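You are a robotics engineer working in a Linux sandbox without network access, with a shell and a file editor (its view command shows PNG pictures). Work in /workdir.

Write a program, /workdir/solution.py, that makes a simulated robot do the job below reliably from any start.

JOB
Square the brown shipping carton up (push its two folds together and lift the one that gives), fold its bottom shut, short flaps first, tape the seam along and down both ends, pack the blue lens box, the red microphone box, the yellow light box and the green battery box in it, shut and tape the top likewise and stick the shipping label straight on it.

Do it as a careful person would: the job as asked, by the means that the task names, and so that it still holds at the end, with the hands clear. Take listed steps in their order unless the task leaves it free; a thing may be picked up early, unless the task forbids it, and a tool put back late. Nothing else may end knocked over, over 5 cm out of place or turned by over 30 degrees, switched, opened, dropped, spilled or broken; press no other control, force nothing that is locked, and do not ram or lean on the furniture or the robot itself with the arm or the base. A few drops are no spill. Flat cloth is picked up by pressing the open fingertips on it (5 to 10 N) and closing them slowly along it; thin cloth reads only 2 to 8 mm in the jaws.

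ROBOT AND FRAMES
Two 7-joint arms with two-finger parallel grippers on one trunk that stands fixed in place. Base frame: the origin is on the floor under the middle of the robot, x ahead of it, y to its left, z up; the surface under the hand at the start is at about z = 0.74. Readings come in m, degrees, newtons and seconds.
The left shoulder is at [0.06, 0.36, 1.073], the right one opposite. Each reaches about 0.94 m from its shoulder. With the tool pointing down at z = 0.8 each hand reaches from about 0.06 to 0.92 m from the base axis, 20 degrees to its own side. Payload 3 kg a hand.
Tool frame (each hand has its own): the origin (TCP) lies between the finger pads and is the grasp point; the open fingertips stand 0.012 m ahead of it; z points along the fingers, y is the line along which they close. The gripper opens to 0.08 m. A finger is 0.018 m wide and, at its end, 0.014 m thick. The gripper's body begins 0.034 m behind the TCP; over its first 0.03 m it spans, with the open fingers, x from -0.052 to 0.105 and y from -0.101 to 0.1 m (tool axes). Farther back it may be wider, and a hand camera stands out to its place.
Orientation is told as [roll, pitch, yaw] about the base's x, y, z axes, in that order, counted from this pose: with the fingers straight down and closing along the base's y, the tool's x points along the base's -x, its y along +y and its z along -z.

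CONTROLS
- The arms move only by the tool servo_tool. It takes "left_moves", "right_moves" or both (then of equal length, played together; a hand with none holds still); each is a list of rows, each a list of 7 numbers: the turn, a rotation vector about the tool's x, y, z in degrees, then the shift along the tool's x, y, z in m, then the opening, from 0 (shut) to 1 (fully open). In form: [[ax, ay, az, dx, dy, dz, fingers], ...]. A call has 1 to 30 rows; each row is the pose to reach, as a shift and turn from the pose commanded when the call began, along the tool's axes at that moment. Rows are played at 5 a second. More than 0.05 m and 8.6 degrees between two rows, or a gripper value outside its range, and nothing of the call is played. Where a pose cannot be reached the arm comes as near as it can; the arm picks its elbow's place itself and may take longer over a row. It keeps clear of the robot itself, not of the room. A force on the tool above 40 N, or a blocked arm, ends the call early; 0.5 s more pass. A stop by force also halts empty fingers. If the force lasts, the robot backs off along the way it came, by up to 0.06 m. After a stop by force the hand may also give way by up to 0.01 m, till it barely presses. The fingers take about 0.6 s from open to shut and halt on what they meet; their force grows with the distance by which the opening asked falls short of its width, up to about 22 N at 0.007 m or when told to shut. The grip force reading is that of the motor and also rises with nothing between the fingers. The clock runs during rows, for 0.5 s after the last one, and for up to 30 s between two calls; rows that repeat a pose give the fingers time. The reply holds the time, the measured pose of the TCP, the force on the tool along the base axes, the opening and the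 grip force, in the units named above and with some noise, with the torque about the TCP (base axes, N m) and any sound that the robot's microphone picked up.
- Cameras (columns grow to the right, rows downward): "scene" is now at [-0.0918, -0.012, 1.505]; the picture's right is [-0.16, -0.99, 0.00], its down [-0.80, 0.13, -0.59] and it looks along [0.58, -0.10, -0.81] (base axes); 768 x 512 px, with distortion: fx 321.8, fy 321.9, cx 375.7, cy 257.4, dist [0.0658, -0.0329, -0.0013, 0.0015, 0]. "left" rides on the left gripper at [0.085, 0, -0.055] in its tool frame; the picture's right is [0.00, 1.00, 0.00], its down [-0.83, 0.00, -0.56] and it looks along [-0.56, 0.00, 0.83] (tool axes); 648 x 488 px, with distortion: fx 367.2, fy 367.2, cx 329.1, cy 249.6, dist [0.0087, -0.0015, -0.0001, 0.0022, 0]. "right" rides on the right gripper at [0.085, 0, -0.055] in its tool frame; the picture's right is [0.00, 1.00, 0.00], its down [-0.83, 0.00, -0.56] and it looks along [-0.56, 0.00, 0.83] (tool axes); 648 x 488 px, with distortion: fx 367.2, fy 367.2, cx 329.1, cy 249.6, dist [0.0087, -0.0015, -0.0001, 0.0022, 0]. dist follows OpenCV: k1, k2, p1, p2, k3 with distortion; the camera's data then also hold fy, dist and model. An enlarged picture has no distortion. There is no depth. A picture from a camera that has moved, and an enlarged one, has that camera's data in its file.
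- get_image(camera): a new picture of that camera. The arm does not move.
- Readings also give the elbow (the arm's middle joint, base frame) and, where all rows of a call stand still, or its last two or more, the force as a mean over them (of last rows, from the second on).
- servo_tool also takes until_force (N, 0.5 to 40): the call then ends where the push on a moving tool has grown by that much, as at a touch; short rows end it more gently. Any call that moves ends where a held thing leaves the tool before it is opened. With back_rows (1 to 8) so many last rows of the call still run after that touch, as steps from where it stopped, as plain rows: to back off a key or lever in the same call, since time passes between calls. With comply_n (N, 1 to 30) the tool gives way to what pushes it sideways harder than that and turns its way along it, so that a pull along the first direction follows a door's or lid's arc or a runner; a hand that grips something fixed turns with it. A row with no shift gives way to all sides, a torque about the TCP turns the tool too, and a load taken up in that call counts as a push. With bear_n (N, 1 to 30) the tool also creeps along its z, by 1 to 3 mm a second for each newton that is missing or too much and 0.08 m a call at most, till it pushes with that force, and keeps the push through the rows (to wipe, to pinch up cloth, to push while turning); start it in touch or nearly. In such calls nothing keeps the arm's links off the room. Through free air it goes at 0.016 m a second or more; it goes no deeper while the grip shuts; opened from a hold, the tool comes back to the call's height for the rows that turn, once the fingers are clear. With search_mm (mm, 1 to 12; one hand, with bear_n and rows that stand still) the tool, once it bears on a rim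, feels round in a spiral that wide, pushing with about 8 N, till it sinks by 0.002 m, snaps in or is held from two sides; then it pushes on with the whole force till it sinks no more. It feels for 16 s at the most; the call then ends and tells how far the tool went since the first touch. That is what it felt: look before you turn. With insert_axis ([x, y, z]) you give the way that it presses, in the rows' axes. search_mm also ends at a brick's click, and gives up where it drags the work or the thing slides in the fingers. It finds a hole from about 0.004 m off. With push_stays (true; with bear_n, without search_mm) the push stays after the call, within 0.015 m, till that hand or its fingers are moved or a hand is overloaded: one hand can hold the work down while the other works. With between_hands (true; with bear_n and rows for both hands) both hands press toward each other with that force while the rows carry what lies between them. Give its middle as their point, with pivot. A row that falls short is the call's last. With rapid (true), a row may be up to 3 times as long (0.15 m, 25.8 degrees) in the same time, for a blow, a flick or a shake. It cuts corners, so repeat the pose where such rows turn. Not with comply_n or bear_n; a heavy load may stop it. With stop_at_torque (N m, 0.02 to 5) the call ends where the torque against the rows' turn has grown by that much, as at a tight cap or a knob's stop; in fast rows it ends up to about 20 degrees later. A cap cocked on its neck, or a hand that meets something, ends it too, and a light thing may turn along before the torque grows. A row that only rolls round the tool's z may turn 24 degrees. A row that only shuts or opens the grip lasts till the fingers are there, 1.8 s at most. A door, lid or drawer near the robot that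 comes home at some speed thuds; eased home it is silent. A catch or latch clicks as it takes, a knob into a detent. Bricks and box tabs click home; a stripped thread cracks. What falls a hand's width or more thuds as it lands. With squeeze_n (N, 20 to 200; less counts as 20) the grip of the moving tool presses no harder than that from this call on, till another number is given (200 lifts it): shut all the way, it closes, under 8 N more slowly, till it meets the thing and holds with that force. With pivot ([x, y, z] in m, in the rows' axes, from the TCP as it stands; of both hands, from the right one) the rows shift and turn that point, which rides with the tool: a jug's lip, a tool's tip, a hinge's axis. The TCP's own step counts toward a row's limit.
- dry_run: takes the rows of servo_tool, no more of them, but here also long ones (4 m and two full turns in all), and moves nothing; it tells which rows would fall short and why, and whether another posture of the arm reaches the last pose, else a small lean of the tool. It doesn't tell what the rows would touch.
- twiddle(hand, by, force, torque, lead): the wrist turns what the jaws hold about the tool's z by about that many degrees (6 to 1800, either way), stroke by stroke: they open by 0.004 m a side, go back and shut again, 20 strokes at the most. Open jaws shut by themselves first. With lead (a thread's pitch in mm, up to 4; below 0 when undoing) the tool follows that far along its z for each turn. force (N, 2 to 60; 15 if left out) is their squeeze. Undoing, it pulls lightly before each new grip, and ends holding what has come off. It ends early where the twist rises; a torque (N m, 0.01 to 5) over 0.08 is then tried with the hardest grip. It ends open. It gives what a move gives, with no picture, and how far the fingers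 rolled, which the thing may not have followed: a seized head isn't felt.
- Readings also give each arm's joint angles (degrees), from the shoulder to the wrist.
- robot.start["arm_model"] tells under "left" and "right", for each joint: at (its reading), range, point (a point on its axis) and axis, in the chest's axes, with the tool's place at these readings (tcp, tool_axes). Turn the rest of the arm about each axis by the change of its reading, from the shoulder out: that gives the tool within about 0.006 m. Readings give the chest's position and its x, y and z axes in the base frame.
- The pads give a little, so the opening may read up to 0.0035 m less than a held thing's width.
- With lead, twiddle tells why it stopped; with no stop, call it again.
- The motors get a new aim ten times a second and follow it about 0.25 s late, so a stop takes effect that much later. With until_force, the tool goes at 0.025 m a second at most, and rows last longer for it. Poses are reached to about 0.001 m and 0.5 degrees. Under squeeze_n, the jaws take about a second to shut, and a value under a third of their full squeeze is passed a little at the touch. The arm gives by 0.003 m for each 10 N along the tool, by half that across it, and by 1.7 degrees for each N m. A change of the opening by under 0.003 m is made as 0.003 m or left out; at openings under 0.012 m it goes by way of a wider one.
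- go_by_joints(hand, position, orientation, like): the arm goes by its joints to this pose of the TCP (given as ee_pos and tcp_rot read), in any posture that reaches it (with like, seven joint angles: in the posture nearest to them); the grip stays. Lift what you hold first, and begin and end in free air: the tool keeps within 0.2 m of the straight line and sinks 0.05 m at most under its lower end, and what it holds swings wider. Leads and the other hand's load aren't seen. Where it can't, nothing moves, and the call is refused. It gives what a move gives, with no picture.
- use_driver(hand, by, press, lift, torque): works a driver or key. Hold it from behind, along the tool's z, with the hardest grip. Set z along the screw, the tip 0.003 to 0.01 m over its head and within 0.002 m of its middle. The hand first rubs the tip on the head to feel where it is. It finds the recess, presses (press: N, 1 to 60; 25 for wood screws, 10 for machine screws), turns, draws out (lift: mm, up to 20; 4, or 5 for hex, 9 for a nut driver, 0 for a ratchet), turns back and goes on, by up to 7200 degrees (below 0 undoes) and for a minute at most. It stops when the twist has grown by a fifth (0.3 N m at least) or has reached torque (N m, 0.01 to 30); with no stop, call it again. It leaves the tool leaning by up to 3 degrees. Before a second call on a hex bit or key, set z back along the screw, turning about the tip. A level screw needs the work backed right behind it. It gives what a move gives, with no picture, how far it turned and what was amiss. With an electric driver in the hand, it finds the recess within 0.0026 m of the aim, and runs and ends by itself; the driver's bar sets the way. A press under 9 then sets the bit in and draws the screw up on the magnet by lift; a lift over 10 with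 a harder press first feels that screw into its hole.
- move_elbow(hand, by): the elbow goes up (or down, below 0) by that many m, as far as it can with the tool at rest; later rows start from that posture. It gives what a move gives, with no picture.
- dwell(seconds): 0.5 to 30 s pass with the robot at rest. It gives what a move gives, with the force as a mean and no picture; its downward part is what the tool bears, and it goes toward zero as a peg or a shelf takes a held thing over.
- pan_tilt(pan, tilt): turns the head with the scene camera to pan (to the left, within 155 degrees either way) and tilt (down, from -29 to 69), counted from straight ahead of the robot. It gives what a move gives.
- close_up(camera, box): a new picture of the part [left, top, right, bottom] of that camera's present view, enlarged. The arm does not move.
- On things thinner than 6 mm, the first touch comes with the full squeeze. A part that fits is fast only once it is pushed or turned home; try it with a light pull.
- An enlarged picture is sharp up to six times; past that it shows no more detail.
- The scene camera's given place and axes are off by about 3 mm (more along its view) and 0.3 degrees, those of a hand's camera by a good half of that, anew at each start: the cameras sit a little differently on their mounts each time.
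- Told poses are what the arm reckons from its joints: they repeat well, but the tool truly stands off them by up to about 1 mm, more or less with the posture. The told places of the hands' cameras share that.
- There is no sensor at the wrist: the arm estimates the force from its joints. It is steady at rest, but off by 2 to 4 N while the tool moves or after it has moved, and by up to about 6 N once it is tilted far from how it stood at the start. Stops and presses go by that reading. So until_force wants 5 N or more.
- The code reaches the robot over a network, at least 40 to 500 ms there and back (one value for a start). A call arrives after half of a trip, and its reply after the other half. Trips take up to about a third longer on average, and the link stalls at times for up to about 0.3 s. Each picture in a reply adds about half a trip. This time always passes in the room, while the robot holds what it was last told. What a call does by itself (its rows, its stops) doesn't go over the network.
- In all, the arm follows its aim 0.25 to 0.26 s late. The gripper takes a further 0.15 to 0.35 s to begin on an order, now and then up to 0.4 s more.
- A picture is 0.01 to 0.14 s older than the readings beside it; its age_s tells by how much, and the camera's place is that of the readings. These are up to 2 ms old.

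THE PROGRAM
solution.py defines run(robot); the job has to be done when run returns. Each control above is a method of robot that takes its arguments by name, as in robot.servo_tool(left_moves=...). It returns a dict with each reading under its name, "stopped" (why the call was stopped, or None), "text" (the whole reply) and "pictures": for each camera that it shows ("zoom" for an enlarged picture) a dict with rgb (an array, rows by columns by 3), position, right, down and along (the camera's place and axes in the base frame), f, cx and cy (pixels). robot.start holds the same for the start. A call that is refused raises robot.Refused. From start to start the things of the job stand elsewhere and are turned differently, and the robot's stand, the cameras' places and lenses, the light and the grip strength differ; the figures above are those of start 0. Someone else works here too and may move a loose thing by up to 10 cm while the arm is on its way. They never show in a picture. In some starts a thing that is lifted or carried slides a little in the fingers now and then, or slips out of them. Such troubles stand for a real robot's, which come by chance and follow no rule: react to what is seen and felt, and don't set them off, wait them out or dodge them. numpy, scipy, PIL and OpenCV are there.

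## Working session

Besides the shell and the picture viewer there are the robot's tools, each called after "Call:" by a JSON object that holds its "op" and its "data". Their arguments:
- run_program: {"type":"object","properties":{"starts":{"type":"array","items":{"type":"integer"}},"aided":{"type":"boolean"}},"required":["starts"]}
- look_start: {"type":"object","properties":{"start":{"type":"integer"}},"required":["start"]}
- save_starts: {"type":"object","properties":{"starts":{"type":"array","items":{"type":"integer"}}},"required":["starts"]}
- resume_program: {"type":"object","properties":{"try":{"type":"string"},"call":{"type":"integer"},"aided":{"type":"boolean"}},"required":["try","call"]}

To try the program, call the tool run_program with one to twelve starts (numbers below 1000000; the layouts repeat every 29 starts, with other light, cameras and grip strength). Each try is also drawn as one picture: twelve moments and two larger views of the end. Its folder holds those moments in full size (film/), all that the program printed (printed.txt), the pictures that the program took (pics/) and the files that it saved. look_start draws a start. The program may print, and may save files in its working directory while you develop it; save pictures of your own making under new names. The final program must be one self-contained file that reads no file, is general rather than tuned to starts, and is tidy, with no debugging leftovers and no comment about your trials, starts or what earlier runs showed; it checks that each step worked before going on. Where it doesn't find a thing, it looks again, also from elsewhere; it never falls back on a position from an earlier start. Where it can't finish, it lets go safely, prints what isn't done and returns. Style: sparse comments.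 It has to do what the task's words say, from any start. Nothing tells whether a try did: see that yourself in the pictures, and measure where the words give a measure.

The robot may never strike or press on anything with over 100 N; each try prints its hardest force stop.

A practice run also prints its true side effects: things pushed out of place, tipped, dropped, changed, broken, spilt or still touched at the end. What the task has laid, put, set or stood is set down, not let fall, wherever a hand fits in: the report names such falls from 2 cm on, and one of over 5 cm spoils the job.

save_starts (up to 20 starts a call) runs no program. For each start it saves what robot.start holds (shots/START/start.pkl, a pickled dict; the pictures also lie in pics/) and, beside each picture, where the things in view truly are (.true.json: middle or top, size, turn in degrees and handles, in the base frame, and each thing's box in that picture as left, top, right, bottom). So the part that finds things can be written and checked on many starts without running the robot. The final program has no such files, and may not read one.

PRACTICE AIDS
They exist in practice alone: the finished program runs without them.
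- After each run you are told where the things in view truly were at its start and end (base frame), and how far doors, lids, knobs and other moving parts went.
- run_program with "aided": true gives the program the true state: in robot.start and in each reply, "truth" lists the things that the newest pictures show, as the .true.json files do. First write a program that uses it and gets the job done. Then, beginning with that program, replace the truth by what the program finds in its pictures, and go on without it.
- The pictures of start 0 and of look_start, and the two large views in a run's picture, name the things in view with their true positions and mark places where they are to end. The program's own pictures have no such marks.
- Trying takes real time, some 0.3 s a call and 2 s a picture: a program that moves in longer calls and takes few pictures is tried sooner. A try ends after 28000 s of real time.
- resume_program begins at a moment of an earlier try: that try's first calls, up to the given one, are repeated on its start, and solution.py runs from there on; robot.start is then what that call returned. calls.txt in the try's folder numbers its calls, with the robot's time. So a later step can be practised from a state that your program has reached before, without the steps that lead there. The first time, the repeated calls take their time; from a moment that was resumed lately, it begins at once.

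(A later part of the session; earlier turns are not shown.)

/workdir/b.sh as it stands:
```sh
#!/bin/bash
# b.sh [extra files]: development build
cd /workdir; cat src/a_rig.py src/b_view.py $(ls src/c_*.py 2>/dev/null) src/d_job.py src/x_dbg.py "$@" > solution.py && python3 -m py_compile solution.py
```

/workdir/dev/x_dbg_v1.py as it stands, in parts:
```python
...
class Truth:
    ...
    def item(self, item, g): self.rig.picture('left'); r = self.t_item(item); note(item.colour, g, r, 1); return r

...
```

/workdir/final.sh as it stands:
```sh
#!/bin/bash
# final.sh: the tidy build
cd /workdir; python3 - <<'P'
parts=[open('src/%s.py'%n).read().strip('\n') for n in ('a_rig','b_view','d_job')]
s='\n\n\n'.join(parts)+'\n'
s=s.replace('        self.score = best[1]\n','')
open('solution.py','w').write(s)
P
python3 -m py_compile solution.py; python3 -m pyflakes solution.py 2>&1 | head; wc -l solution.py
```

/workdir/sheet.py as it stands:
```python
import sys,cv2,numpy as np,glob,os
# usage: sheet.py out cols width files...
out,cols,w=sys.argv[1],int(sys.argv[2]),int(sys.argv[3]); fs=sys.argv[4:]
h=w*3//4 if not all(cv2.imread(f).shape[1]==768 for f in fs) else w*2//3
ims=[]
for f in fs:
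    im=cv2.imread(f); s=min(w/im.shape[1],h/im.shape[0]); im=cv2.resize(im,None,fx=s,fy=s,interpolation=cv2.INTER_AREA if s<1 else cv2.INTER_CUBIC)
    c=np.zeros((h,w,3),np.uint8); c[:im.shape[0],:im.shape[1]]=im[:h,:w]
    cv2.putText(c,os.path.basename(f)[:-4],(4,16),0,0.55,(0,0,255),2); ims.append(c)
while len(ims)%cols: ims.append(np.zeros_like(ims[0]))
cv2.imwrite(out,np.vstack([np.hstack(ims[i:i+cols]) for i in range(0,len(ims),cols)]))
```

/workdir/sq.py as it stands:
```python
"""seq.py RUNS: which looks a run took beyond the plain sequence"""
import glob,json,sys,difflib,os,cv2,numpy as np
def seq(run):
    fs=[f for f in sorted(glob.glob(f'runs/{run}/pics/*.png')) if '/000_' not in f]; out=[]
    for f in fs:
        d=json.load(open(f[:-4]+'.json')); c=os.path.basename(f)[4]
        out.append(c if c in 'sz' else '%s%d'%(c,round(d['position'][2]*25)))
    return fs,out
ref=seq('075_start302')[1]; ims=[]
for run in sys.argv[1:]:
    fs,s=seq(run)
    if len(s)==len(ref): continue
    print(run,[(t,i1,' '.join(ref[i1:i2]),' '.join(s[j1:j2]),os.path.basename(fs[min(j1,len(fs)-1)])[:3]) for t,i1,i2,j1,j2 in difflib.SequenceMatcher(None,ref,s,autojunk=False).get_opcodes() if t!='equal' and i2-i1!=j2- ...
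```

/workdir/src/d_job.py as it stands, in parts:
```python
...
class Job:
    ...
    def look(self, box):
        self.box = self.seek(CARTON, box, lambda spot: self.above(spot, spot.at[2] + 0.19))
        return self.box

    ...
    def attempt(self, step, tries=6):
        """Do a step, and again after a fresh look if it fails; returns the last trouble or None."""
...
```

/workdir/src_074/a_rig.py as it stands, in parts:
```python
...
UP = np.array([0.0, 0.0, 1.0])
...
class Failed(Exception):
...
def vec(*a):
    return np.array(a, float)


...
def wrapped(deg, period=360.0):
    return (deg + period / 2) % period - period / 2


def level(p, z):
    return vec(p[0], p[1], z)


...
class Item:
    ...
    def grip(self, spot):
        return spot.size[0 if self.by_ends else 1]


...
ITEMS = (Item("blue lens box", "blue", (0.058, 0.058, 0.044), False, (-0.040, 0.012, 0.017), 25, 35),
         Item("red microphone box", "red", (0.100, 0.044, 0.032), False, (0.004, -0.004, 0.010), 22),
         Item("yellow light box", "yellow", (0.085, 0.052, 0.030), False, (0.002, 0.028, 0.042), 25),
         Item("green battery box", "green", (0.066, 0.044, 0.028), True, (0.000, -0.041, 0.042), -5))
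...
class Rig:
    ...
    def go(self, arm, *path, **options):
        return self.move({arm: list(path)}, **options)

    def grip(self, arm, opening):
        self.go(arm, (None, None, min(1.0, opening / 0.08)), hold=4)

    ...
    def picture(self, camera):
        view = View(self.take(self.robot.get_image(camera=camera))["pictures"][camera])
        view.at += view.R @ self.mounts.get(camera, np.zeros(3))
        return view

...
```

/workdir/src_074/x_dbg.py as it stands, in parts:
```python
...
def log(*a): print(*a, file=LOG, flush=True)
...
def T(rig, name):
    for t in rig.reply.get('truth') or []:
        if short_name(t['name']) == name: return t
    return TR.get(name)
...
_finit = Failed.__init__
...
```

Call:
{"op": "run_program", "data": {"starts": [322,301,304,310], "aided": true}}

```text
start 322: the program ran to its end; ended at 448 s after 284 calls; force stops 0; side effects: none; picture: runs/085_start322/film.png
truly, at the start (base frame, m): brown shipping carton middle [0.591, 0.013, 0.742], turned -89.0 degrees; blue lens box middle [0.676, 0.331, 0.766], turned -86.0 degrees; brown shipping carton inside top [0.547, 0.012, 0.823], turned -89.0 degrees; red microphone box middle [0.649, 0.243, 0.76], turned -2.0 degrees; yellow light box middle [0.543, 0.334, 0.759], turned 3.0 degrees; green battery box middle [0.525, 0.244, 0.758], turned -5.0 degrees; shipping label middle [0.662, -0.453, 0.825], turned -90.0 degrees; shallow goods tray middle [0.597, 0.29, 0.747], turned -90.0 degrees; brown shipping carton back bottom flap middle [0.502, -0.148, 0.751], turned to 0.0 degrees (shut 90.0, open 0.0); brown shipping carton back wall middle [0.593, -0.147, 0.751], turned to 178.0 degrees (shut 90.0, open 0.0); brown shipping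 carton back top flap middle [0.684, -0.146, 0.751], turned to 0.0 degrees (shut 90.0, open 0.0); brown shipping carton front bottom flap middle [0.5, 0.012, 0.742], turned to 0.0 degrees (shut 90.0, open 0.0); brown shipping carton left bottom flap middle [0.504, 0.042, 0.748], turned to 0.0 degrees (shut 90.0, open 0.0); brown shipping carton left wall middle [0.591, 0.043, 0.748], turned to 2.0 degrees (shut 90.0, open 0.0); red tape gun middle [0.602, -0.328, 0.779], turned 0.0 degrees; brown shipping carton front top flap middle [0.683, 0.014, 0.742], turned to 0.0 degrees (shut 90.0, open 0.0)
truly, at the end (base frame, m): brown shipping carton middle [0.555, 0.123, 0.871], turned -179.0 degrees; blue lens box middle [0.676, 0.331, 0.766], turned -86.0 degrees; brown shipping carton inside top [0.555, 0.041, 0.916], turned -179.0 degrees; red microphone box middle [0.649, 0.243, 0.76], turned -2.0 degrees; yellow light box middle [0.543, 0.334, 0.759], turned 3.0 degrees; green battery box middle [0.525, 0.244, 0.758], turned -5.0 degrees; shipping label middle [0.662, -0.453, 0.825], turned -90.0 degrees; brown shipping carton front bottom flap middle [0.555, 0.082, 0.922], turned to 90.3 degrees (shut 90.0, open 0.0); brown shipping carton back bottom flap middle [0.549, 0.0, 0.922], turned to 90.2 degrees (shut 90.0, open 0.0); brown shipping carton back wall middle [0.55, -0.041, 0.871], turned to 92.4 degrees (shut 90.0, open 0.0); brown shipping carton right bottom flap middle [0.481, 0.039, 0.917], turned to 91.4 degrees (shut 90.0, open 0.0); brown shipping carton left bottom flap middle [0.623, 0.043, 0.916], turned to 93.0 degrees (shut 90.0, open 0.0); brown shipping carton right wall middle [0.44, 0.04, 0.871], turned to 87.6 degrees (shut 90.0, open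 0.0); brown shipping carton left wall middle [0.664, 0.042, 0.871], turned to 87.6 degrees (shut 90.0, open 0.0); brown shipping carton back top flap middle [0.55, -0.041, 0.78], turned to 0.5 degrees (shut 90.0, open 0.0); shallow goods tray middle [0.597, 0.29, 0.747], turned -90.0 degrees
truly, parts that move: brown shipping carton back bottom flap turns from 90 (shut) to 0 (open) degrees: 0 at the start, 0 to 90.3 on the way, 90.2 at the end; brown shipping carton back wall turns from 90 (shut) to 0 (open) degrees: 178 at the start, 45 to 178 on the way, 92.4 at the end; brown shipping carton back top flap turns from 90 (shut) to 0 (open) degrees: 0 at the start, 0 to 1 on the way, 0.5 at the end; brown shipping carton front bottom flap turns from 90 (shut) to 0 (open) degrees: 0 at the start, 0 to 90.4 on the way, 90.3 at the end; brown shipping carton left bottom flap turns from 90 (shut) to 0 (open) degrees: 0 at the start, 0 to 172 on the way, 93 at the end; brown shipping carton left wall turns from 90 (shut) to 0 (open) degrees: 2 at the start, 2 to 135 on the way, 87.6 at the end; brown shipping carton front top flap turns from 90 (shut) to 0 (open) degrees: 0 at the start, 0 to 1 on the way, 1 at the end; brown shipping carton right wall turns from 90 (shut) to 0 (open) degrees: 2 at the start, 2 to 135 on the way, 87.6 at the end
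dropped from 0.3 [0.567, -0.347, 0.779] 12.0 0 width 0.0
failed: dropped
dropped from 0.1 [0.574, -0.353, 0.779] 14.0 0 width 0.0
failed: dropped
dropped from 0.16 [0.565, -0.367, 0.779] 31.0 0 width 0.0
failed: dropped
  pulled to [0.6, -0.325, 0.779] 0.0 0
dropped from 0.14 [0.601, -0.346, 0.779] 7.0 0 width 0.0
failed: dropped
  pulled to [0.6, -0.325, 0.779] 0.0 0
dropped from 0.12 [0.597, -0.354, 0.779] 9.0 0 width 0.0
failed: dropped
  pulled to [0.6, -0.325, 0.779] -1.0 0
dropped from 0.2 [0.604, -0.335, 0.779] 4.0 0 width 0.0
failed: dropped
None
end [0.604, -0.329, 0.779] -1.0 0

start 301: the program ran to its end; ended at 478 s after 284 calls; force stops 0; side effects: none; picture: runs/085_start301/film.png
truly, at the start (base frame, m): brown shipping carton middle [0.458, 0.138, 0.742], turned -101.0 degrees; blue lens box middle [0.566, 0.414, 0.766], turned -87.0 degrees; brown shipping carton inside top [0.414, 0.146, 0.823], turned -101.0 degrees; red microphone box middle [0.539, 0.326, 0.76], turned -3.0 degrees; yellow light box middle [0.433, 0.418, 0.759], turned 2.0 degrees; green battery box middle [0.415, 0.328, 0.758], turned -6.0 degrees; shipping label middle [0.548, -0.37, 0.825], turned -91.0 degrees; brown shipping carton back top flap middle [0.518, -0.036, 0.751], turned to 0.0 degrees (shut 90.0, open 0.0); brown shipping carton front top flap middle [0.548, 0.121, 0.742], turned to 0.0 degrees (shut 90.0, open 0.0); brown shipping carton left top flap middle [0.55, 0.151, 0.748], turned to 0.0 degrees (shut 90.0, open 0.0); carton leaflet middle [0.864, 0.076, 0.873], turned -92.0 degrees; brown shipping carton back wall middle [0.428, -0.019, 0.751], turned to 178.0 degrees (shut 90.0, open 0.0); brown shipping carton left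 wall middle [0.464, 0.168, 0.748], turned to 2.0 degrees (shut 90.0, open 0.0); shallow goods tray middle [0.487, 0.373, 0.747], turned -91.0 degrees; red tape gun middle [0.489, -0.245, 0.779], turned -1.0 degrees; brown shipping carton back bottom flap middle [0.338, -0.002, 0.751], turned to 0.0 degrees (shut 90.0, open 0.0)
truly, at the end (base frame, m): brown shipping carton middle [0.544, 0.127, 0.871], turned -179.0 degrees; blue lens box middle [0.566, 0.414, 0.766], turned -87.0 degrees; brown shipping carton inside top [0.546, 0.046, 0.916], turned -179.0 degrees; red microphone box middle [0.539, 0.326, 0.76], turned -3.0 degrees; yellow light box middle [0.433, 0.418, 0.759], turned 2.0 degrees; green battery box middle [0.415, 0.328, 0.758], turned -6.0 degrees; shipping label middle [0.548, -0.37, 0.825], turned -91.0 degrees; brown shipping carton front bottom flap middle [0.545, 0.087, 0.922], turned to 90.3 degrees (shut 90.0, open 0.0); brown shipping carton back bottom flap middle [0.54, 0.004, 0.922], turned to 90.2 degrees (shut 90.0, open 0.0); brown shipping carton back wall middle [0.542, -0.036, 0.871], turned to 92.4 degrees (shut 90.0, open 0.0); brown shipping carton left bottom flap middle [0.614, 0.049, 0.916], turned to 93.6 degrees (shut 90.0, open 0.0); brown shipping carton right bottom flap middle [0.472, 0.042, 0.917], turned to 92.1 degrees (shut 90.0, open 0.0); brown shipping carton left wall middle [0.654, 0.048, 0.871], turned to 87.6 degrees (shut 90.0, open 0.0); brown shipping carton right wall middle [0.431, 0.043, 0.871], turned to 87.6 degrees (shut 90.0, open 0.0); brown shipping carton front top flap middle [0.544, 0.126, 0.78], turned to 1.3 degrees (shut 90.0, open 0.0); red tape gun middle [0.491, -0.245, 0.779], turned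 -1.0 degrees
truly, parts that move: brown shipping carton back top flap turns from 90 (shut) to 0 (open) degrees: 0 at the start, -0.3 to 1 on the way, 0.8 at the end; brown shipping carton front top flap turns from 90 (shut) to 0 (open) degrees: 0 at the start, 0 to 1.9 on the way, 1.3 at the end; brown shipping carton left top flap turns from 90 (shut) to 0 (open) degrees: 0 at the start, 0 to 0 on the way, -0 at the end; brown shipping carton back wall turns from 90 (shut) to 0 (open) degrees: 178 at the start, 45 to 178 on the way, 92.4 at the end; brown shipping carton left wall turns from 90 (shut) to 0 (open) degrees: 2 at the start, 2 to 135 on the way, 87.6 at the end; brown shipping carton back bottom flap turns from 90 (shut) to 0 (open) degrees: 0 at the start, 0 to 90.4 on the way, 90.2 at the end; brown shipping carton left bottom flap turns from 90 (shut) to 0 (open) degrees: 0 at the start, 0 to 172 on the way, 93.6 at the end; brown shipping carton right top flap turns from 90 (shut) to 0 (open) degrees: -0 at the start, -0 to 0.2 on the way, 0.2 at the end
dropped from 0.14 [0.49, -0.245, 0.779] 0.0 0 width 0.0
failed: dropped
dropped from 0.08 [0.487, -0.272, 0.779] 9.0 0 width 0.0
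failed: dropped
  pulled to [0.486, -0.244, 0.779] 0.0 0
dropped from 0.3 [0.488, -0.266, 0.779] 18.0 0 width 0.0
failed: dropped
  pulled to [0.486, -0.244, 0.779] 0.0 0
dropped from 0.26 [0.492, -0.251, 0.779] 2.0 0 width 0.0
failed: dropped
dropped from 0.2 [0.51, -0.269, 0.779] 7.0 0 width 0.0
failed: dropped
  pulled to [0.486, -0.243, 0.779] 0.0 0
dropped from 0.12 [0.485, -0.245, 0.779] 0.0 0 width 0.0
failed: dropped
None
end [0.491, -0.245, 0.779] -1.0 0

start 304: the program ran to its end; ended at 577 s after 274 calls; force stops 0; side effects: none; picture: runs/085_start304/film.png
truly, at the start (base frame, m): brown shipping carton middle [0.447, 0.134, 0.742], turned -88.0 degrees; blue lens box middle [0.508, 0.437, 0.766], turned -86.0 degrees; brown shipping carton inside top [0.402, 0.132, 0.823], turned -88.0 degrees; red microphone box middle [0.482, 0.349, 0.76], turned -2.0 degrees; yellow light box middle [0.375, 0.439, 0.759], turned 3.0 degrees; green battery box middle [0.358, 0.349, 0.758], turned -5.0 degrees; shipping label middle [0.5, -0.347, 0.825], turned -90.0 degrees; shallow goods tray middle [0.43, 0.395, 0.747], turned -90.0 degrees; brown shipping carton back top flap middle [0.545, -0.022, 0.751], turned to 0.0 degrees (shut 90.0, open 0.0); carton leaflet middle [0.813, 0.099, 0.873], turned -90.0 degrees; brown shipping carton back wall middle [0.454, -0.026, 0.751], turned to 178.0 degrees (shut 90.0, open 0.0); brown shipping carton left bottom flap middle [0.358, 0.16, 0.748], turned to 0.0 degrees (shut 90.0, open 0.0); brown shipping carton front top flap middle [0.538, 0.138, 0.742], turned to 0.0 degrees (shut 90.0, open 0.0); brown shipping carton left wall middle [0.446, 0.164, 0.748], turned to 2.0 degrees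 (shut 90.0, open 0.0); brown shipping carton left top flap middle [0.533, 0.168, 0.748], turned to 0.0 degrees (shut 90.0, open 0.0); brown shipping carton front bottom flap middle [0.356, 0.13, 0.742], turned to 0.0 degrees (shut 90.0, open 0.0)
truly, at the end (base frame, m): brown shipping carton middle [0.493, 0.147, 0.871], turned -179.0 degrees; blue lens box middle [0.508, 0.437, 0.766], turned -86.0 degrees; brown shipping carton inside top [0.494, 0.066, 0.916], turned -179.0 degrees; red microphone box middle [0.482, 0.349, 0.76], turned -2.0 degrees; yellow light box middle [0.375, 0.439, 0.759], turned 3.0 degrees; green battery box middle [0.358, 0.349, 0.758], turned -5.0 degrees; shipping label middle [0.5, -0.347, 0.825], turned -90.0 degrees; brown shipping carton front bottom flap middle [0.494, 0.107, 0.922], turned to 90.4 degrees (shut 90.0, open 0.0); brown shipping carton back bottom flap middle [0.488, 0.024, 0.922], turned to 90.3 degrees (shut 90.0, open 0.0); brown shipping carton back wall middle [0.489, -0.016, 0.871], turned to 92.4 degrees (shut 90.0, open 0.0); brown shipping carton right bottom flap middle [0.42, 0.063, 0.916], turned to 93.4 degrees (shut 90.0, open 0.0); brown shipping carton left bottom flap middle [0.562, 0.068, 0.915], turned to 94.7 degrees (shut 90.0, open 0.0); brown shipping carton right wall middle [0.379, 0.064, 0.871], turned to 87.6 degrees (shut 90.0, open 0.0); brown shipping carton left wall middle [0.603, 0.067, 0.871], turned to 87.6 degrees (shut 90.0, open 0.0); red tape gun middle [0.442, -0.223, 0.779], turned 0.0 degrees; brown shipping carton front top flap middle [0.493, 0.146, 0.78], turned to 1.6 degrees (shut 90.0, open 0.0)
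truly, parts that move: brown shipping carton back top flap turns from 90 (shut) to 0 (open) degrees: 0 at the start, 0 to 0.7 on the way, 0.4 at the end; brown shipping carton back wall turns from 90 (shut) to 0 (open) degrees: 178 at the start, 45 to 178 on the way, 92.4 at the end; brown shipping carton left bottom flap turns from 90 (shut) to 0 (open) degrees: 0 at the start, 0 to 172 on the way, 94.7 at the end; brown shipping carton front top flap turns from 90 (shut) to 0 (open) degrees: 0 at the start, 0 to 1.7 on the way, 1.6 at the end; brown shipping carton left wall turns from 90 (shut) to 0 (open) degrees: 2 at the start, 2 to 135 on the way, 87.6 at the end; brown shipping carton left top flap turns from 90 (shut) to 0 (open) degrees: 0 at the start, 0 to 0 on the way, -0 at the end; brown shipping carton front bottom flap turns from 90 (shut) to 0 (open) degrees: 0 at the start, 0 to 90.4 on the way, 90.4 at the end; brown shipping carton right top flap turns from 90 (shut) to 0 (open) degrees: -0 at the start, -0 to 0.3 on the way, 0.3 at the end
dropped from 0.3 [0.433, -0.236, 0.779] 15.0 0 width 0.0
failed: dropped
  pulled to [0.438, -0.219, 0.779] 0.0 0
dropped from 0.1 [0.437, -0.221, 0.779] 0.0 0 width 0.0
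failed: dropped
dropped from 0.2 [0.418, -0.239, 0.779] 6.0 0 width 0.0
failed: dropped
dropped from 0.14 [0.425, -0.252, 0.779] 12.0 0 width 0.0
failed: dropped
dropped from 0.16 [0.41, -0.254, 0.779] 14.0 0 width 0.0
failed: dropped
dropped from 0.26 [0.411, -0.256, 0.779] 14.0 0 width 0.0
failed: dropped
None
end [0.442, -0.223, 0.779] 0.0 0

start 310: the program ran to its end; ended at 447 s after 281 calls; force stops 0; side effects: none; picture: runs/085_start310/film.png
truly, at the start (base frame, m): brown shipping carton middle [0.49, -0.016, 0.742], turned -76.0 degrees; blue lens box middle [0.568, 0.277, 0.766], turned -88.0 degrees; brown shipping carton inside top [0.447, -0.027, 0.823], turned -76.0 degrees; red microphone box middle [0.538, 0.19, 0.76], turned -4.0 degrees; yellow light box middle [0.435, 0.284, 0.759], turned 1.0 degrees; green battery box middle [0.414, 0.195, 0.758], turned -7.0 degrees; shipping label middle [0.53, -0.506, 0.825], turned -92.0 degrees; brown shipping carton back wall middle [0.528, -0.171, 0.751], turned to 178.0 degrees (shut 90.0, open 0.0); brown shipping carton back bottom flap middle [0.44, -0.193, 0.751], turned to 0.0 degrees (shut 90.0, open 0.0); red tape gun middle [0.474, -0.38, 0.779], turned -2.0 degrees; brown shipping carton back top flap middle [0.617, -0.15, 0.751], turned to 0.0 degrees (shut 90.0, open 0.0); shallow goods tray middle [0.488, 0.238, 0.747], turned -92.0 degrees; packing tool board middle [0.473, -0.442, 0.745], turned -92.0 degrees; brown shipping carton front bottom flap middle [0.401, -0.038, 0.742], turned to 0.0 degrees (shut 90.0, open 0.0); label feeder middle [0.556, -0.507, 0.787], turned -92.0 degrees; brown shipping carton left wall middle [0.483, 0.013, 0.748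], turned to 2.0 degrees (shut 90.0, open 0.0)
truly, at the end (base frame, m): brown shipping carton middle [0.54, 0.098, 0.871], turned -178.0 degrees; blue lens box middle [0.568, 0.277, 0.766], turned -88.0 degrees; brown shipping carton inside top [0.543, 0.016, 0.916], turned -178.0 degrees; red microphone box middle [0.538, 0.19, 0.76], turned -4.0 degrees; yellow light box middle [0.435, 0.284, 0.759], turned 1.0 degrees; green battery box middle [0.414, 0.195, 0.758], turned -7.0 degrees; shipping label middle [0.53, -0.506, 0.825], turned -92.0 degrees; brown shipping carton front bottom flap middle [0.541, 0.057, 0.922], turned to 90.3 degrees (shut 90.0, open 0.0); brown shipping carton back bottom flap middle [0.537, -0.025, 0.922], turned to 90.2 degrees (shut 90.0, open 0.0); brown shipping carton back wall middle [0.538, -0.066, 0.871], turned to 92.4 degrees (shut 90.0, open 0.0); brown shipping carton right bottom flap middle [0.468, 0.013, 0.917], turned to 91.2 degrees (shut 90.0, open 0.0); brown shipping carton left bottom flap middle [0.611, 0.02, 0.916], turned to 92.9 degrees (shut 90.0, open 0.0); brown shipping carton right wall middle [0.428, 0.013, 0.871], turned to 87.6 degrees (shut 90.0, open 0.0); brown shipping carton left wall middle [0.651, 0.019, 0.871], turned to 87.6 degrees (shut 90.0, open 0.0); brown shipping carton back top flap middle [0.538, -0.065, 0.78], turned to 0.2 degrees (shut 90.0, open 0.0); shallow goods tray middle [0.488, 0.238, 0.747], turned -92.0 degrees
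truly, parts that move: brown shipping carton back wall turns from 90 (shut) to 0 (open) degrees: 178 at the start, 45 to 178 on the way, 92.4 at the end; brown shipping carton back bottom flap turns from 90 (shut) to 0 (open) degrees: 0 at the start, 0 to 90.3 on the way, 90.2 at the end; brown shipping carton back top flap turns from 90 (shut) to 0 (open) degrees: 0 at the start, 0 to 0.9 on the way, 0.2 at the end; brown shipping carton front bottom flap turns from 90 (shut) to 0 (open) degrees: 0 at the start, 0 to 90.4 on the way, 90.3 at the end; brown shipping carton left wall turns from 90 (shut) to 0 (open) degrees: 2 at the start, 2 to 135 on the way, 87.6 at the end; brown shipping carton left top flap turns from 90 (shut) to 0 (open) degrees: 0 at the start, 0 to 0 on the way, 0 at the end; brown shipping carton right bottom flap turns from 90 (shut) to 0 (open) degrees: -0 at the start, -0 to 172 on the way, 91.2 at the end; brown shipping carton right wall turns from 90 (shut) to 0 (open) degrees: 2 at the start, 2 to 135 on the way, 87.6 at the end
dropped from 0.1 [0.472, -0.404, 0.779] 7.0 0 width 0.0
failed: dropped
  pulled to [0.472, -0.377, 0.779] -2.0 0
dropped from 0.16 [0.47, -0.383, 0.779] -1.0 0 width 0.0
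failed: dropped
dropped from 0.2 [0.461, -0.395, 0.779] 8.0 0 width 0.0
failed: dropped
dropped from 0.08 [0.46, -0.411, 0.779] 11.0 0 width 0.0
failed: dropped
  pulled to [0.473, -0.376, 0.779] -2.0 0
dropped from 0.12 [0.466, -0.404, 0.779] 7.0 0 width 0.0
failed: dropped
  pulled to [0.472, -0.376, 0.779] -2.0 0
dropped from 0.14 [0.472, -0.378, 0.779] -3.0 0 width 0.0
failed: dropped
None
end [0.475, -0.379, 0.779] -2.0 0
```

```bash
cd /workdir && ./final.sh >/dev/null; cp solution.py final_085.py; grep -h -B3 "> stopped.*held thing left" runs/0[5-8]*/log.txt | grep "^#" | sed 's/ [bflr][bt]f=[-0-9]*//g; s/ F\[[^]]*\]//g; s/ w80//g' | cut -c1-190 | tail -40; grep -n "^ITEMS" -B22 -A8 src/a_rig.py | sed -n 1,40p; grep -n "def item_shape" -A6 src/b_view.py; ls dev | tr '\n' ' '
```

```text
#163 303s pack:1048 L[0.497,0.279,0.914] w0 R[0.421,-0.329,1.063]  microphone[0.499,0.285,0.76] y0 t0
#164 322s pick:947 L[0.492,0.393,0.806] w34 g0 R[0.481,-0.253,1.063] g0 
#202 392s pack:1102 L[0.368,0.238,0.806] w0 q4!6 R[0.476,-0.376,1.063]  lw=88
#219 415s pack:1102 L[0.365,0.239,0.896] w37 q4!6 R[0.469,-0.379,1.063]  battery[0.365,0.239,0.758] y-6 t0 lw=88
#179 378s pack:1102 L[0.49,0.289,0.943] w19 R[0.469,-0.317,1.063]  microphone[0.493,0.277,0.76] y-4 t0
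#188 394s pack:1102 L[0.432,0.284,0.934] w0 R[0.514,-0.415,1.062]  light[0.441,0.286,0.759] y-2 t0
134-class Lying(Spot):
135-    """A small box: the middle of its underside, and its length, width and height as it lies."""
136-    size: tuple = ()
137-
138-
139-@dataclass
140-class Item:
141-    """One of the goods, where its underside is let go in the carton, and how the hand leans and tips there."""
142-    name: str
143-    colour: str
144-    size: tuple
145-    by_ends: bool
146-    place: tuple
147-    lean: float
148-    tip: float = 0.0
149-
150-    def grip(self, spot):
151-        return spot.size[0 if self.by_ends else 1]
152-
153-
154-# The hand fits only along the carton's middle, so the first box is tipped toward one end
155-# and the last two are laid on the second.
156:ITEMS = (Item("blue lens box", "blue", (0.058, 0.058, 0.044), False, (-0.040, 0.012, 0.017), 25, 35),
157-         Item("red microphone box", "red", (0.100, 0.044, 0.032), False, (0.004, -0.004, 0.010), 22),
158-         Item("yellow light box", "yellow", (0.085, 0.052, 0.030), False, (0.002, 0.028, 0.042), 25),
159-         Item("green battery box", "green", (0.066, 0.044, 0.028), True, (0.000, -0.041, 0.042), -5))
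160-
161-
162-class Arm:
163-    """An arm's readings (at, rot, force, width) and its commanded pose (p, R, g)."""
164-
136:def item_shape(spot):
137-    return [block(spot, *map(both_ways, spot.size[:2]), (0, spot.size[2]))]
138-
139-
140-def carton_shape(box):
141-    ahead, across = box.ahead, heading(box.yaw + 90 + box.shear)
142-    parts = [np.array([level(box.at + x * ahead + y * across, z) for x in both_ways(LENGTH + CARD)
box.py cart.py core.py d_job_v1.py dbg.py dbg2.txt dry.py e1.py e10.py e11.py e12.py e13.py e14.py e15.py e16.py e17.py e18.py e19.py e2.py e2_square.py e3.py e4.py e5.py e6.py e7.py e8.py e9.py f1.py f10.py f11.py f2.py f3.py gdrop.py gun.py h1.py h2.py h3.py h4.py h5.py h6.py i1.py i2.py i3.py i4.py kin.py tb.py truth.py x_dbg_v1.py 
```

```bash
cd /workdir && cat > dev/idrop.py <<'E'

import random
def run(robot):
    job = Job(robot); rig = job.rig; arm = job.left
    steps = job.steps()
    for _, step in steps[:7]:
        assert not job.attempt(step)
    plain = job.put_in
    drops = {i.name: 2 for i in ITEMS}
    def put_in(item, spot):
        if drops[item.name]:
            drops[item.name] -= 1
            h = random.uniform(0.06, 0.18)
            rig.go(arm, (level(arm.p, spot.at[2] + spot.size[2] + h - 0.04),), speed=0.1, may_stop=True)
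            rig.go(arm, (arm.p + 0.08 * UP, None, (item.grip(spot) + 0.003) / 0.08), speed=0.06, hold=4, may_stop=True)
            rig.go(arm, (None, None, 0.0), hold=4, may_stop=True)
            rig.picture('left')
            t = T(rig, item.name); print('drop %s %.2f' % (item.colour, h), np.round(1000 * (vec(*t['centre']) - spot.at - spot.size[2] / 2 * UP)).astype(int), round(wrapped(t['yaw'] - spot.yaw, 90)), t['tilt'])
            raise Failed('d')
        plain(item, spot)
    job.put_in = put_in
    for name, step in steps[7:11]:
        why = job.attempt(step)
        if why: print('GAVE UP', name)
    job.look(job.box)
    robot.pan_tilt(pan=150, tilt=-25); robot.get_image(camera='scene')
def finit(self, *a):
    _finit(self, *a); log('   FAILED', *a)
    if a != ('d',): print('  failed:', str(a[0])[:80])
Failed.__init__ = finit
E
./b.sh dev/idrop.py
```

```text
(no output)
```

Call:
{"op": "run_program", "data": {"starts": [322,301,304,310], "aided": true}}

```text
start 322: the program ran to its end; ended at 721 s after 431 calls; force stops 0; side effects: none; picture: runs/086_start322/film.png
truly, at the start (base frame, m): brown shipping carton middle [0.591, 0.013, 0.742], turned -89.0 degrees; blue lens box middle [0.676, 0.331, 0.766], turned -86.0 degrees; brown shipping carton inside top [0.547, 0.012, 0.823], turned -89.0 degrees; red microphone box middle [0.649, 0.243, 0.76], turned -2.0 degrees; yellow light box middle [0.543, 0.334, 0.759], turned 3.0 degrees; green battery box middle [0.525, 0.244, 0.758], turned -5.0 degrees; shipping label middle [0.662, -0.453, 0.825], turned -90.0 degrees; shallow goods tray middle [0.597, 0.29, 0.747], turned -90.0 degrees; brown shipping carton back bottom flap middle [0.502, -0.148, 0.751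], turned to 0.0 degrees (shut 90.0, open 0.0); brown shipping carton back wall middle [0.593, -0.147, 0.751], turned to 178.0 degrees (shut 90.0, open 0.0); brown shipping carton back top flap middle [0.684, -0.146, 0.751], turned to 0.0 degrees (shut 90.0, open 0.0); brown shipping carton front bottom flap middle [0.5, 0.012, 0.742], turned to 0.0 degrees (shut 90.0, open 0.0); brown shipping carton left bottom flap middle [0.504, 0.042, 0.748], turned to 0.0 degrees (shut 90.0, open 0.0); brown shipping carton left wall middle [0.591, 0.043, 0.748], turned to 2.0 degrees (shut 90.0, open 0.0); red tape gun middle [0.602, -0.328, 0.779], turned 0.0 degrees; brown shipping carton front top flap middle [0.683, 0.014, 0.742], turned to 0.0 degrees (shut 90.0, open 0.0)
truly, at the end (base frame, m): brown shipping carton middle [0.541, 0.04, 0.792], turned -1.0 degrees; blue lens box middle [0.469, -0.028, 0.769], turned 178.0 degrees; brown shipping carton inside top [0.54, -0.042, 0.748], turned -1.0 degrees; red microphone box middle [0.545, -0.044, 0.76], turned -90.0 degrees; yellow light box middle [0.545, -0.014, 0.791], turned -91.0 degrees; green battery box middle [0.542, -0.082, 0.79], turned -1.0 degrees; shipping label middle [0.662, -0.453, 0.825], turned -90.0 degrees; brown shipping carton back top flap middle [0.545, -0.15, 0.874], turned to -40.9 degrees (shut 90.0, open 0.0); brown shipping carton front top flap middle [0.542, 0.067, 0.874], turned to -40.5 degrees (shut 90.0, open 0.0); brown shipping carton back wall middle [0.545, -0.124, 0.792], turned to 92.4 degrees (shut 90.0, open 0.0); brown shipping carton left top flap middle [0.432, -0.04, 0.88], turned to -0.0 degrees (shut 90.0, open 0.0); brown shipping carton right top flap middle [0.655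, -0.043, 0.88], turned to 0.1 degrees (shut 90.0, open 0.0); red tape gun middle [0.605, -0.329, 0.779], turned 0.0 degrees; brown shipping carton left wall middle [0.432, -0.04, 0.792], turned to 87.6 degrees (shut 90.0, open 0.0); brown shipping carton right wall middle [0.655, -0.043, 0.792], turned to 87.6 degrees (shut 90.0, open 0.0); shallow goods tray middle [0.597, 0.29, 0.747], turned -90.0 degrees
truly, parts that move: brown shipping carton back bottom flap turns from 90 (shut) to 0 (open) degrees: 0 at the start, 0 to 90.3 on the way, 90 at the end; brown shipping carton back wall turns from 90 (shut) to 0 (open) degrees: 178 at the start, 45 to 178 on the way, 92.4 at the end; brown shipping carton back top flap turns from 90 (shut) to 0 (open) degrees: 0 at the start, -83.6 to 1 on the way, -40.9 at the end; brown shipping carton front bottom flap turns from 90 (shut) to 0 (open) degrees: 0 at the start, 0 to 90.4 on the way, 90.2 at the end; brown shipping carton left bottom flap turns from 90 (shut) to 0 (open) degrees: 0 at the start, 0 to 172 on the way, 90 at the end; brown shipping carton left wall turns from 90 (shut) to 0 (open) degrees: 2 at the start, 2 to 135 on the way, 87.6 at the end; brown shipping carton front top flap turns from 90 (shut) to 0 (open) degrees: 0 at the start, -82.9 to 1 on the way, -40.5 at the end; brown shipping carton right wall turns from 90 (shut) to 0 (open) degrees: 2 at the start, 2 to 135 on the way, 87.6 at the end
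  failed: stopped in row 5 (left hand): the held thing left the tool; the commanded pose i
drop blue 0.12 [1 0 0] 0 0
drop blue 0.12 [0 0 0] 0 0
  failed: stopped in row 4 (left hand): the held thing left the tool; the commanded pose i
drop red 0.12 [1 0 0] 0 0
drop red 0.08 [0 0 0] 0 0
drop yellow 0.09 [1 0 0] 0 0
drop yellow 0.12 [0 0 0] 0 0
drop green 0.11 [ 0 -1  0] 0 0
drop green 0.08 [1 1 0] 0 0

start 301: the program ran to its end; ended at 685 s after 388 calls; force stops 0; side effects: none; picture: runs/086_start301/film.png
truly, at the start (base frame, m): brown shipping carton middle [0.458, 0.138, 0.742], turned -101.0 degrees; blue lens box middle [0.566, 0.414, 0.766], turned -87.0 degrees; brown shipping carton inside top [0.414, 0.146, 0.823], turned -101.0 degrees; red microphone box middle [0.539, 0.326, 0.76], turned -3.0 degrees; yellow light box middle [0.433, 0.418, 0.759], turned 2.0 degrees; green battery box middle [0.415, 0.328, 0.758], turned -6.0 degrees; shipping label middle [0.548, -0.37, 0.825], turned -91.0 degrees; brown shipping carton back top flap middle [0.518, -0.036, 0.751], turned to 0.0 degrees (shut 90.0, open 0.0); brown shipping carton front top flap middle [0.548, 0.121, 0.742], turned to 0.0 degrees (shut 90.0, open 0.0); brown shipping carton left top flap middle [0.55, 0.151, 0.748], turned to 0.0 degrees (shut 90.0, open 0.0); carton leaflet middle [0.864, 0.076, 0.873], turned -92.0 degrees; brown shipping carton back wall middle [0.428, -0.019, 0.751], turned to 178.0 degrees (shut 90.0, open 0.0); brown shipping carton left wall middle [0.464, 0.168, 0.748], turned to 2.0 degrees (shut 90.0, open 0.0); shallow goods tray middle [0.487, 0.373, 0.747], turned -91.0 degrees; red tape gun middle [0.489, -0.245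, 0.779], turned -1.0 degrees; brown shipping carton back bottom flap middle [0.338, -0.002, 0.751], turned to 0.0 degrees (shut 90.0, open 0.0)
truly, at the end (base frame, m): brown shipping carton middle [0.526, 0.121, 0.792], turned -2.0 degrees; blue lens box middle [0.453, 0.051, 0.769], turned 177.0 degrees; brown shipping carton inside top [0.523, 0.039, 0.748], turned -2.0 degrees; red microphone box middle [0.529, 0.036, 0.76], turned -90.0 degrees; yellow light box middle [0.529, 0.065, 0.791], turned -92.0 degrees; green battery box middle [0.525, -0.004, 0.79], turned -2.0 degrees; shipping label middle [0.548, -0.37, 0.825], turned -91.0 degrees; brown shipping carton front top flap middle [0.527, 0.147, 0.874], turned to -41.0 degrees (shut 90.0, open 0.0); brown shipping carton back top flap middle [0.527, -0.07, 0.874], turned to -41.0 degrees (shut 90.0, open 0.0); brown shipping carton back wall middle [0.527, -0.043, 0.792], turned to 92.4 degrees (shut 90.0, open 0.0); brown shipping carton right top flap middle [0.638, 0.035, 0.88], turned to 0.1 degrees (shut 90.0, open 0.0); brown shipping carton left top flap middle [0.415, 0.042, 0.88], turned to 0.0 degrees (shut 90.0, open 0.0); red tape gun middle [0.49, -0.246, 0.779], turned -1.0 degrees; brown shipping carton right wall middle [0.638, 0.035, 0.792], turned to 87.6 degrees (shut 90.0, open 0.0); brown shipping carton left wall middle [0.415, 0.042, 0.792], turned to 87.6 degrees (shut 90.0, open 0.0); brown shipping carton front bottom flap middle [0.525, 0.08, 0.742], turned to 90.2 degrees (shut 90.0, open 0.0)
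truly, parts that move: brown shipping carton back top flap turns from 90 (shut) to 0 (open) degrees: 0 at the start, -83.1 to 1.7 on the way, -41 at the end; brown shipping carton front top flap turns from 90 (shut) to 0 (open) degrees: 0 at the start, -83.1 to 1.4 on the way, -41 at the end; brown shipping carton left top flap turns from 90 (shut) to 0 (open) degrees: 0 at the start, 0 to 0 on the way, 0 at the end; brown shipping carton back wall turns from 90 (shut) to 0 (open) degrees: 178 at the start, 45 to 178 on the way, 92.4 at the end; brown shipping carton left wall turns from 90 (shut) to 0 (open) degrees: 2 at the start, 2 to 135 on the way, 87.6 at the end; brown shipping carton back bottom flap turns from 90 (shut) to 0 (open) degrees: 0 at the start, 0 to 90.4 on the way, 90 at the end; brown shipping carton left bottom flap turns from 90 (shut) to 0 (open) degrees: 0 at the start, 0 to 172 on the way, 89.9 at the end; brown shipping carton right top flap turns from 90 (shut) to 0 (open) degrees: -0 at the start, -0 to 0.1 on the way, 0.1 at the end
drop blue 0.13 [ 1 -1  0] 0 0
drop blue 0.12 [ 2 -1  0] 0 0
drop red 0.17 [2 0 0] -1 0
drop red 0.14 [1 0 0] -1 0
drop yellow 0.14 [0 0 0] -1 0
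drop yellow 0.14 [2 0 0] 0 0
drop green 0.11 [ 1 -1  0] -1 0
drop green 0.16 [-1  0  0] -1 0

start 304: the program ran to its end; ended at 857 s after 401 calls; force stops 0; side effects: none; picture: runs/086_start304/film.png
truly, at the start (base frame, m): brown shipping carton middle [0.447, 0.134, 0.742], turned -88.0 degrees; blue lens box middle [0.508, 0.437, 0.766], turned -86.0 degrees; brown shipping carton inside top [0.402, 0.132, 0.823], turned -88.0 degrees; red microphone box middle [0.482, 0.349, 0.76], turned -2.0 degrees; yellow light box middle [0.375, 0.439, 0.759], turned 3.0 degrees; green battery box middle [0.358, 0.349, 0.758], turned -5.0 degrees; shipping label middle [0.5, -0.347, 0.825], turned -90.0 degrees; shallow goods tray middle [0.43, 0.395, 0.747], turned -90.0 degrees; brown shipping carton back top flap middle [0.545, -0.022, 0.751], turned to 0.0 degrees (shut 90.0, open 0.0); carton leaflet middle [0.813, 0.099, 0.873], turned -90.0 degrees; brown shipping carton back wall middle [0.454, -0.026, 0.751], turned to 178.0 degrees (shut 90.0, open 0.0); brown shipping carton left bottom flap middle [0.358, 0.16, 0.748], turned to 0.0 degrees (shut 90.0, open 0.0); brown shipping carton front top flap middle [0.538, 0.138, 0.742], turned to 0.0 degrees (shut 90.0, open 0.0); brown shipping carton left wall middle [0.446, 0.164, 0.748], turned to 2.0 degrees (shut 90.0, open 0.0); brown shipping carton left top flap middle [0.533, 0.168, 0.748], turned to 0.0 degrees (shut 90.0, open 0.0); brown shipping carton front bottom flap middle [0.356, 0.13, 0.742], turned to 0.0 degrees (shut 90.0, open 0.0)
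truly, at the end (base frame, m): brown shipping carton middle [0.483, 0.146, 0.792], turned -1.0 degrees; blue lens box middle [0.411, 0.076, 0.769], turned 178.0 degrees; brown shipping carton inside top [0.482, 0.064, 0.748], turned -1.0 degrees; red microphone box middle [0.487, 0.061, 0.76], turned -90.0 degrees; yellow light box middle [0.486, 0.092, 0.791], turned -91.0 degrees; green battery box middle [0.484, 0.022, 0.79], turned -1.0 degrees; shipping label middle [0.5, -0.347, 0.825], turned -90.0 degrees; brown shipping carton back top flap middle [0.487, -0.045, 0.873], turned to -42.2 degrees (shut 90.0, open 0.0); brown shipping carton front top flap middle [0.483, 0.173, 0.873], turned to -41.9 degrees (shut 90.0, open 0.0); brown shipping carton back wall middle [0.488, -0.018, 0.792], turned to 92.4 degrees (shut 90.0, open 0.0); brown shipping carton left top flap middle [0.373, 0.065, 0.88], turned to 0.0 degrees (shut 90.0, open 0.0); brown shipping carton right top flap middle [0.597, 0.063, 0.88], turned to 0.3 degrees (shut 90.0, open 0.0); red tape gun middle [0.441, -0.223, 0.779], turned 0.0 degrees; brown shipping carton left wall middle [0.373, 0.065, 0.792], turned to 87.6 degrees (shut 90.0, open 0.0); brown shipping carton right wall middle [0.597, 0.063, 0.792], turned to 87.6 degrees (shut 90.0, open 0.0); shallow goods tray middle [0.43, 0.395, 0.747], turned -90.0 degrees
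truly, parts that move: brown shipping carton back top flap turns from 90 (shut) to 0 (open) degrees: 0 at the start, -83.8 to 2.1 on the way, -42.2 at the end; brown shipping carton back wall turns from 90 (shut) to 0 (open) degrees: 178 at the start, 45 to 178 on the way, 92.4 at the end; brown shipping carton left bottom flap turns from 90 (shut) to 0 (open) degrees: 0 at the start, 0 to 172 on the way, 90 at the end; brown shipping carton front top flap turns from 90 (shut) to 0 (open) degrees: 0 at the start, -83.2 to 1.5 on the way, -41.9 at the end; brown shipping carton left wall turns from 90 (shut) to 0 (open) degrees: 2 at the start, 2 to 135 on the way, 87.6 at the end; brown shipping carton left top flap turns from 90 (shut) to 0 (open) degrees: 0 at the start, 0 to 0 on the way, 0 at the end; brown shipping carton front bottom flap turns from 90 (shut) to 0 (open) degrees: 0 at the start, 0 to 90.4 on the way, 90.3 at the end; brown shipping carton right top flap turns from 90 (shut) to 0 (open) degrees: -0 at the start, -0 to 0.3 on the way, 0.3 at the end
drop blue 0.17 [2 0 0] 0 0
drop blue 0.13 [0 0 0] 0 0
drop red 0.17 [2 0 0] -1 0
drop red 0.15 [0 0 0] 0 0
drop yellow 0.06 [1 0 0] 0 0
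drop yellow 0.08 [1 0 0] 0 0
drop green 0.09 [ 1 -1  0] 0 0
drop green 0.16 [-1 -1  0] 0 0

start 310: the program ran to its end; ended at 652 s after 392 calls; force stops 0; side effects: none; picture: runs/086_start310/film.png
truly, at the start (base frame, m): brown shipping carton middle [0.49, -0.016, 0.742], turned -76.0 degrees; blue lens box middle [0.568, 0.277, 0.766], turned -88.0 degrees; brown shipping carton inside top [0.447, -0.027, 0.823], turned -76.0 degrees; red microphone box middle [0.538, 0.19, 0.76], turned -4.0 degrees; yellow light box middle [0.435, 0.284, 0.759], turned 1.0 degrees; green battery box middle [0.414, 0.195, 0.758], turned -7.0 degrees; shipping label middle [0.53, -0.506, 0.825], turned -92.0 degrees; brown shipping carton back wall middle [0.528, -0.171, 0.751], turned to 178.0 degrees (shut 90.0, open 0.0); brown shipping carton back bottom flap middle [0.44, -0.193, 0.751], turned to 0.0 degrees (shut 90.0, open 0.0); red tape gun middle [0.474, -0.38, 0.779], turned -2.0 degrees; brown shipping carton back top flap middle [0.617, -0.15, 0.751], turned to 0.0 degrees (shut 90.0, open 0.0); shallow goods tray middle [0.488, 0.238, 0.747], turned -92.0 degrees; packing tool board middle [0.473, -0.442, 0.745], turned -92.0 degrees; brown shipping carton front bottom flap middle [0.401, -0.038, 0.742], turned to 0.0 degrees (shut 90.0, open 0.0); label feeder middle [0.556, -0.507, 0.787], turned -92.0 degrees; brown shipping carton left wall middle [0.483, 0.013, 0.748], turned to 2.0 degrees (shut 90.0, open 0.0)
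truly, at the end (base frame, m): brown shipping carton middle [0.531, -0.011, 0.792], turned -1.0 degrees; blue lens box middle [0.46, -0.079, 0.769], turned 178.0 degrees; brown shipping carton inside top [0.53, -0.093, 0.748], turned -1.0 degrees; red microphone box middle [0.536, -0.094, 0.76], turned -90.0 degrees; yellow light box middle [0.535, -0.064, 0.791], turned -91.0 degrees; green battery box middle [0.533, -0.134, 0.79], turned -1.0 degrees; shipping label middle [0.53, -0.506, 0.825], turned -92.0 degrees; brown shipping carton back top flap middle [0.535, -0.202, 0.873], turned to -41.6 degrees (shut 90.0, open 0.0); brown shipping carton front top flap middle [0.531, 0.015, 0.874], turned to -40.4 degrees (shut 90.0, open 0.0); brown shipping carton back wall middle [0.535, -0.175, 0.792], turned to 92.4 degrees (shut 90.0, open 0.0); brown shipping carton left top flap middle [0.421, -0.092, 0.88], turned to 0.0 degrees (shut 90.0, open 0.0); brown shipping carton right top flap middle [0.645, -0.094, 0.88], turned to 0.1 degrees (shut 90.0, open 0.0); red tape gun middle [0.476, -0.379, 0.779], turned -2.0 degrees; shallow goods tray middle [0.488, 0.238, 0.747], turned -92.0 degrees; brown shipping carton right wall middle [0.645, -0.094, 0.792], turned to 87.6 degrees (shut 90.0, open 0.0); brown shipping carton left wall middle [0.421, -0.092, 0.792], turned to 87.6 degrees (shut 90.0, open 0.0)
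truly, parts that move: brown shipping carton back wall turns from 90 (shut) to 0 (open) degrees: 178 at the start, 45 to 178 on the way, 92.4 at the end; brown shipping carton back bottom flap turns from 90 (shut) to 0 (open) degrees: 0 at the start, 0 to 90.3 on the way, 90 at the end; brown shipping carton back top flap turns from 90 (shut) to 0 (open) degrees: 0 at the start, -84.4 to 1.3 on the way, -41.6 at the end; brown shipping carton front bottom flap turns from 90 (shut) to 0 (open) degrees: 0 at the start, 0 to 90.4 on the way, 90.2 at the end; brown shipping carton left wall turns from 90 (shut) to 0 (open) degrees: 2 at the start, 2 to 135 on the way, 87.6 at the end; brown shipping carton left top flap turns from 90 (shut) to 0 (open) degrees: 0 at the start, 0 to 0 on the way, 0 at the end; brown shipping carton right bottom flap turns from 90 (shut) to 0 (open) degrees: -0 at the start, -0 to 172 on the way, 90 at the end; brown shipping carton right wall turns from 90 (shut) to 0 (open) degrees: 2 at the start, 2 to 135 on the way, 87.6 at the end
drop blue 0.10 [0 0 0] 0 0
drop blue 0.07 [-1  0  0] 0 0
drop red 0.18 [0 0 0] 0 0
drop red 0.17 [-1  0  0] 0 0
drop yellow 0.08 [1 0 0] 0 0
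drop yellow 0.08 [-1 -1  0] 0 0
drop green 0.08 [ 0 -1  0] 0 0
drop green 0.17 [1 0 0] 0 0
```

```bash
cd /workdir && ./final.sh >/dev/null; python3 sq.py 075_start309 080_start316 080_start319; for r in 075_start309 080_start316 080_start319; do ls runs/$r/pics/{19,20,21}?_left.png | xargs -n1 basename | tr '\n' ' '; echo; done; grep -h "SEE .* box" runs/0[5-8]*/log.txt | awk '{print}' | python3 -c "
import sys,re
for l in sys.stdin:
    m=re.search(r'from guess \[([^\]]*)\]',l)
    if m:
        v=[float(x) for x in m.group(1).split()]
        if 20<abs(complex(v[0],v[1])) and abs(complex(v[0],v[1]))<125 and not l.strip().endswith('xx'): print(l.strip()[:90])
" | sort | uniq | awk '{print $2}' | sort | uniq -c
```

```text
075_start309 [('insert', 6, '', 'r25 l25', '015'), ('delete', 7, 'l25 r25', '', '049'), ('insert', 33, '', 'l24 l23', '196')]
080_start316 [('insert', 35, '', 'l24 l23', '203')]
080_start319 [('insert', 33, '', 'l24 l23', '199')]
190_left.png 196_left.png 198_left.png 200_left.png 202_left.png 214_left.png 
195_left.png 199_left.png 201_left.png 203_left.png 205_left.png 216_left.png 
194_left.png 199_left.png 201_left.png 203_left.png 205_left.png 216_left.png 
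     42 blue
     49 green
     49 red
     43 yellow
```

```bash
cd /workdir && python3 sheet.py /tmp/a.png 4 400 runs/075_start309/pics/{196,198,200,202}_left.png runs/080_start316/pics/{199,201,203,205}_left.png runs/080_start319/pics/{199,201,203,205}_left.png runs/080_start322/pics/{194_left,196_left,201_zoom,203_left}.png
```

```text
(no output)
```

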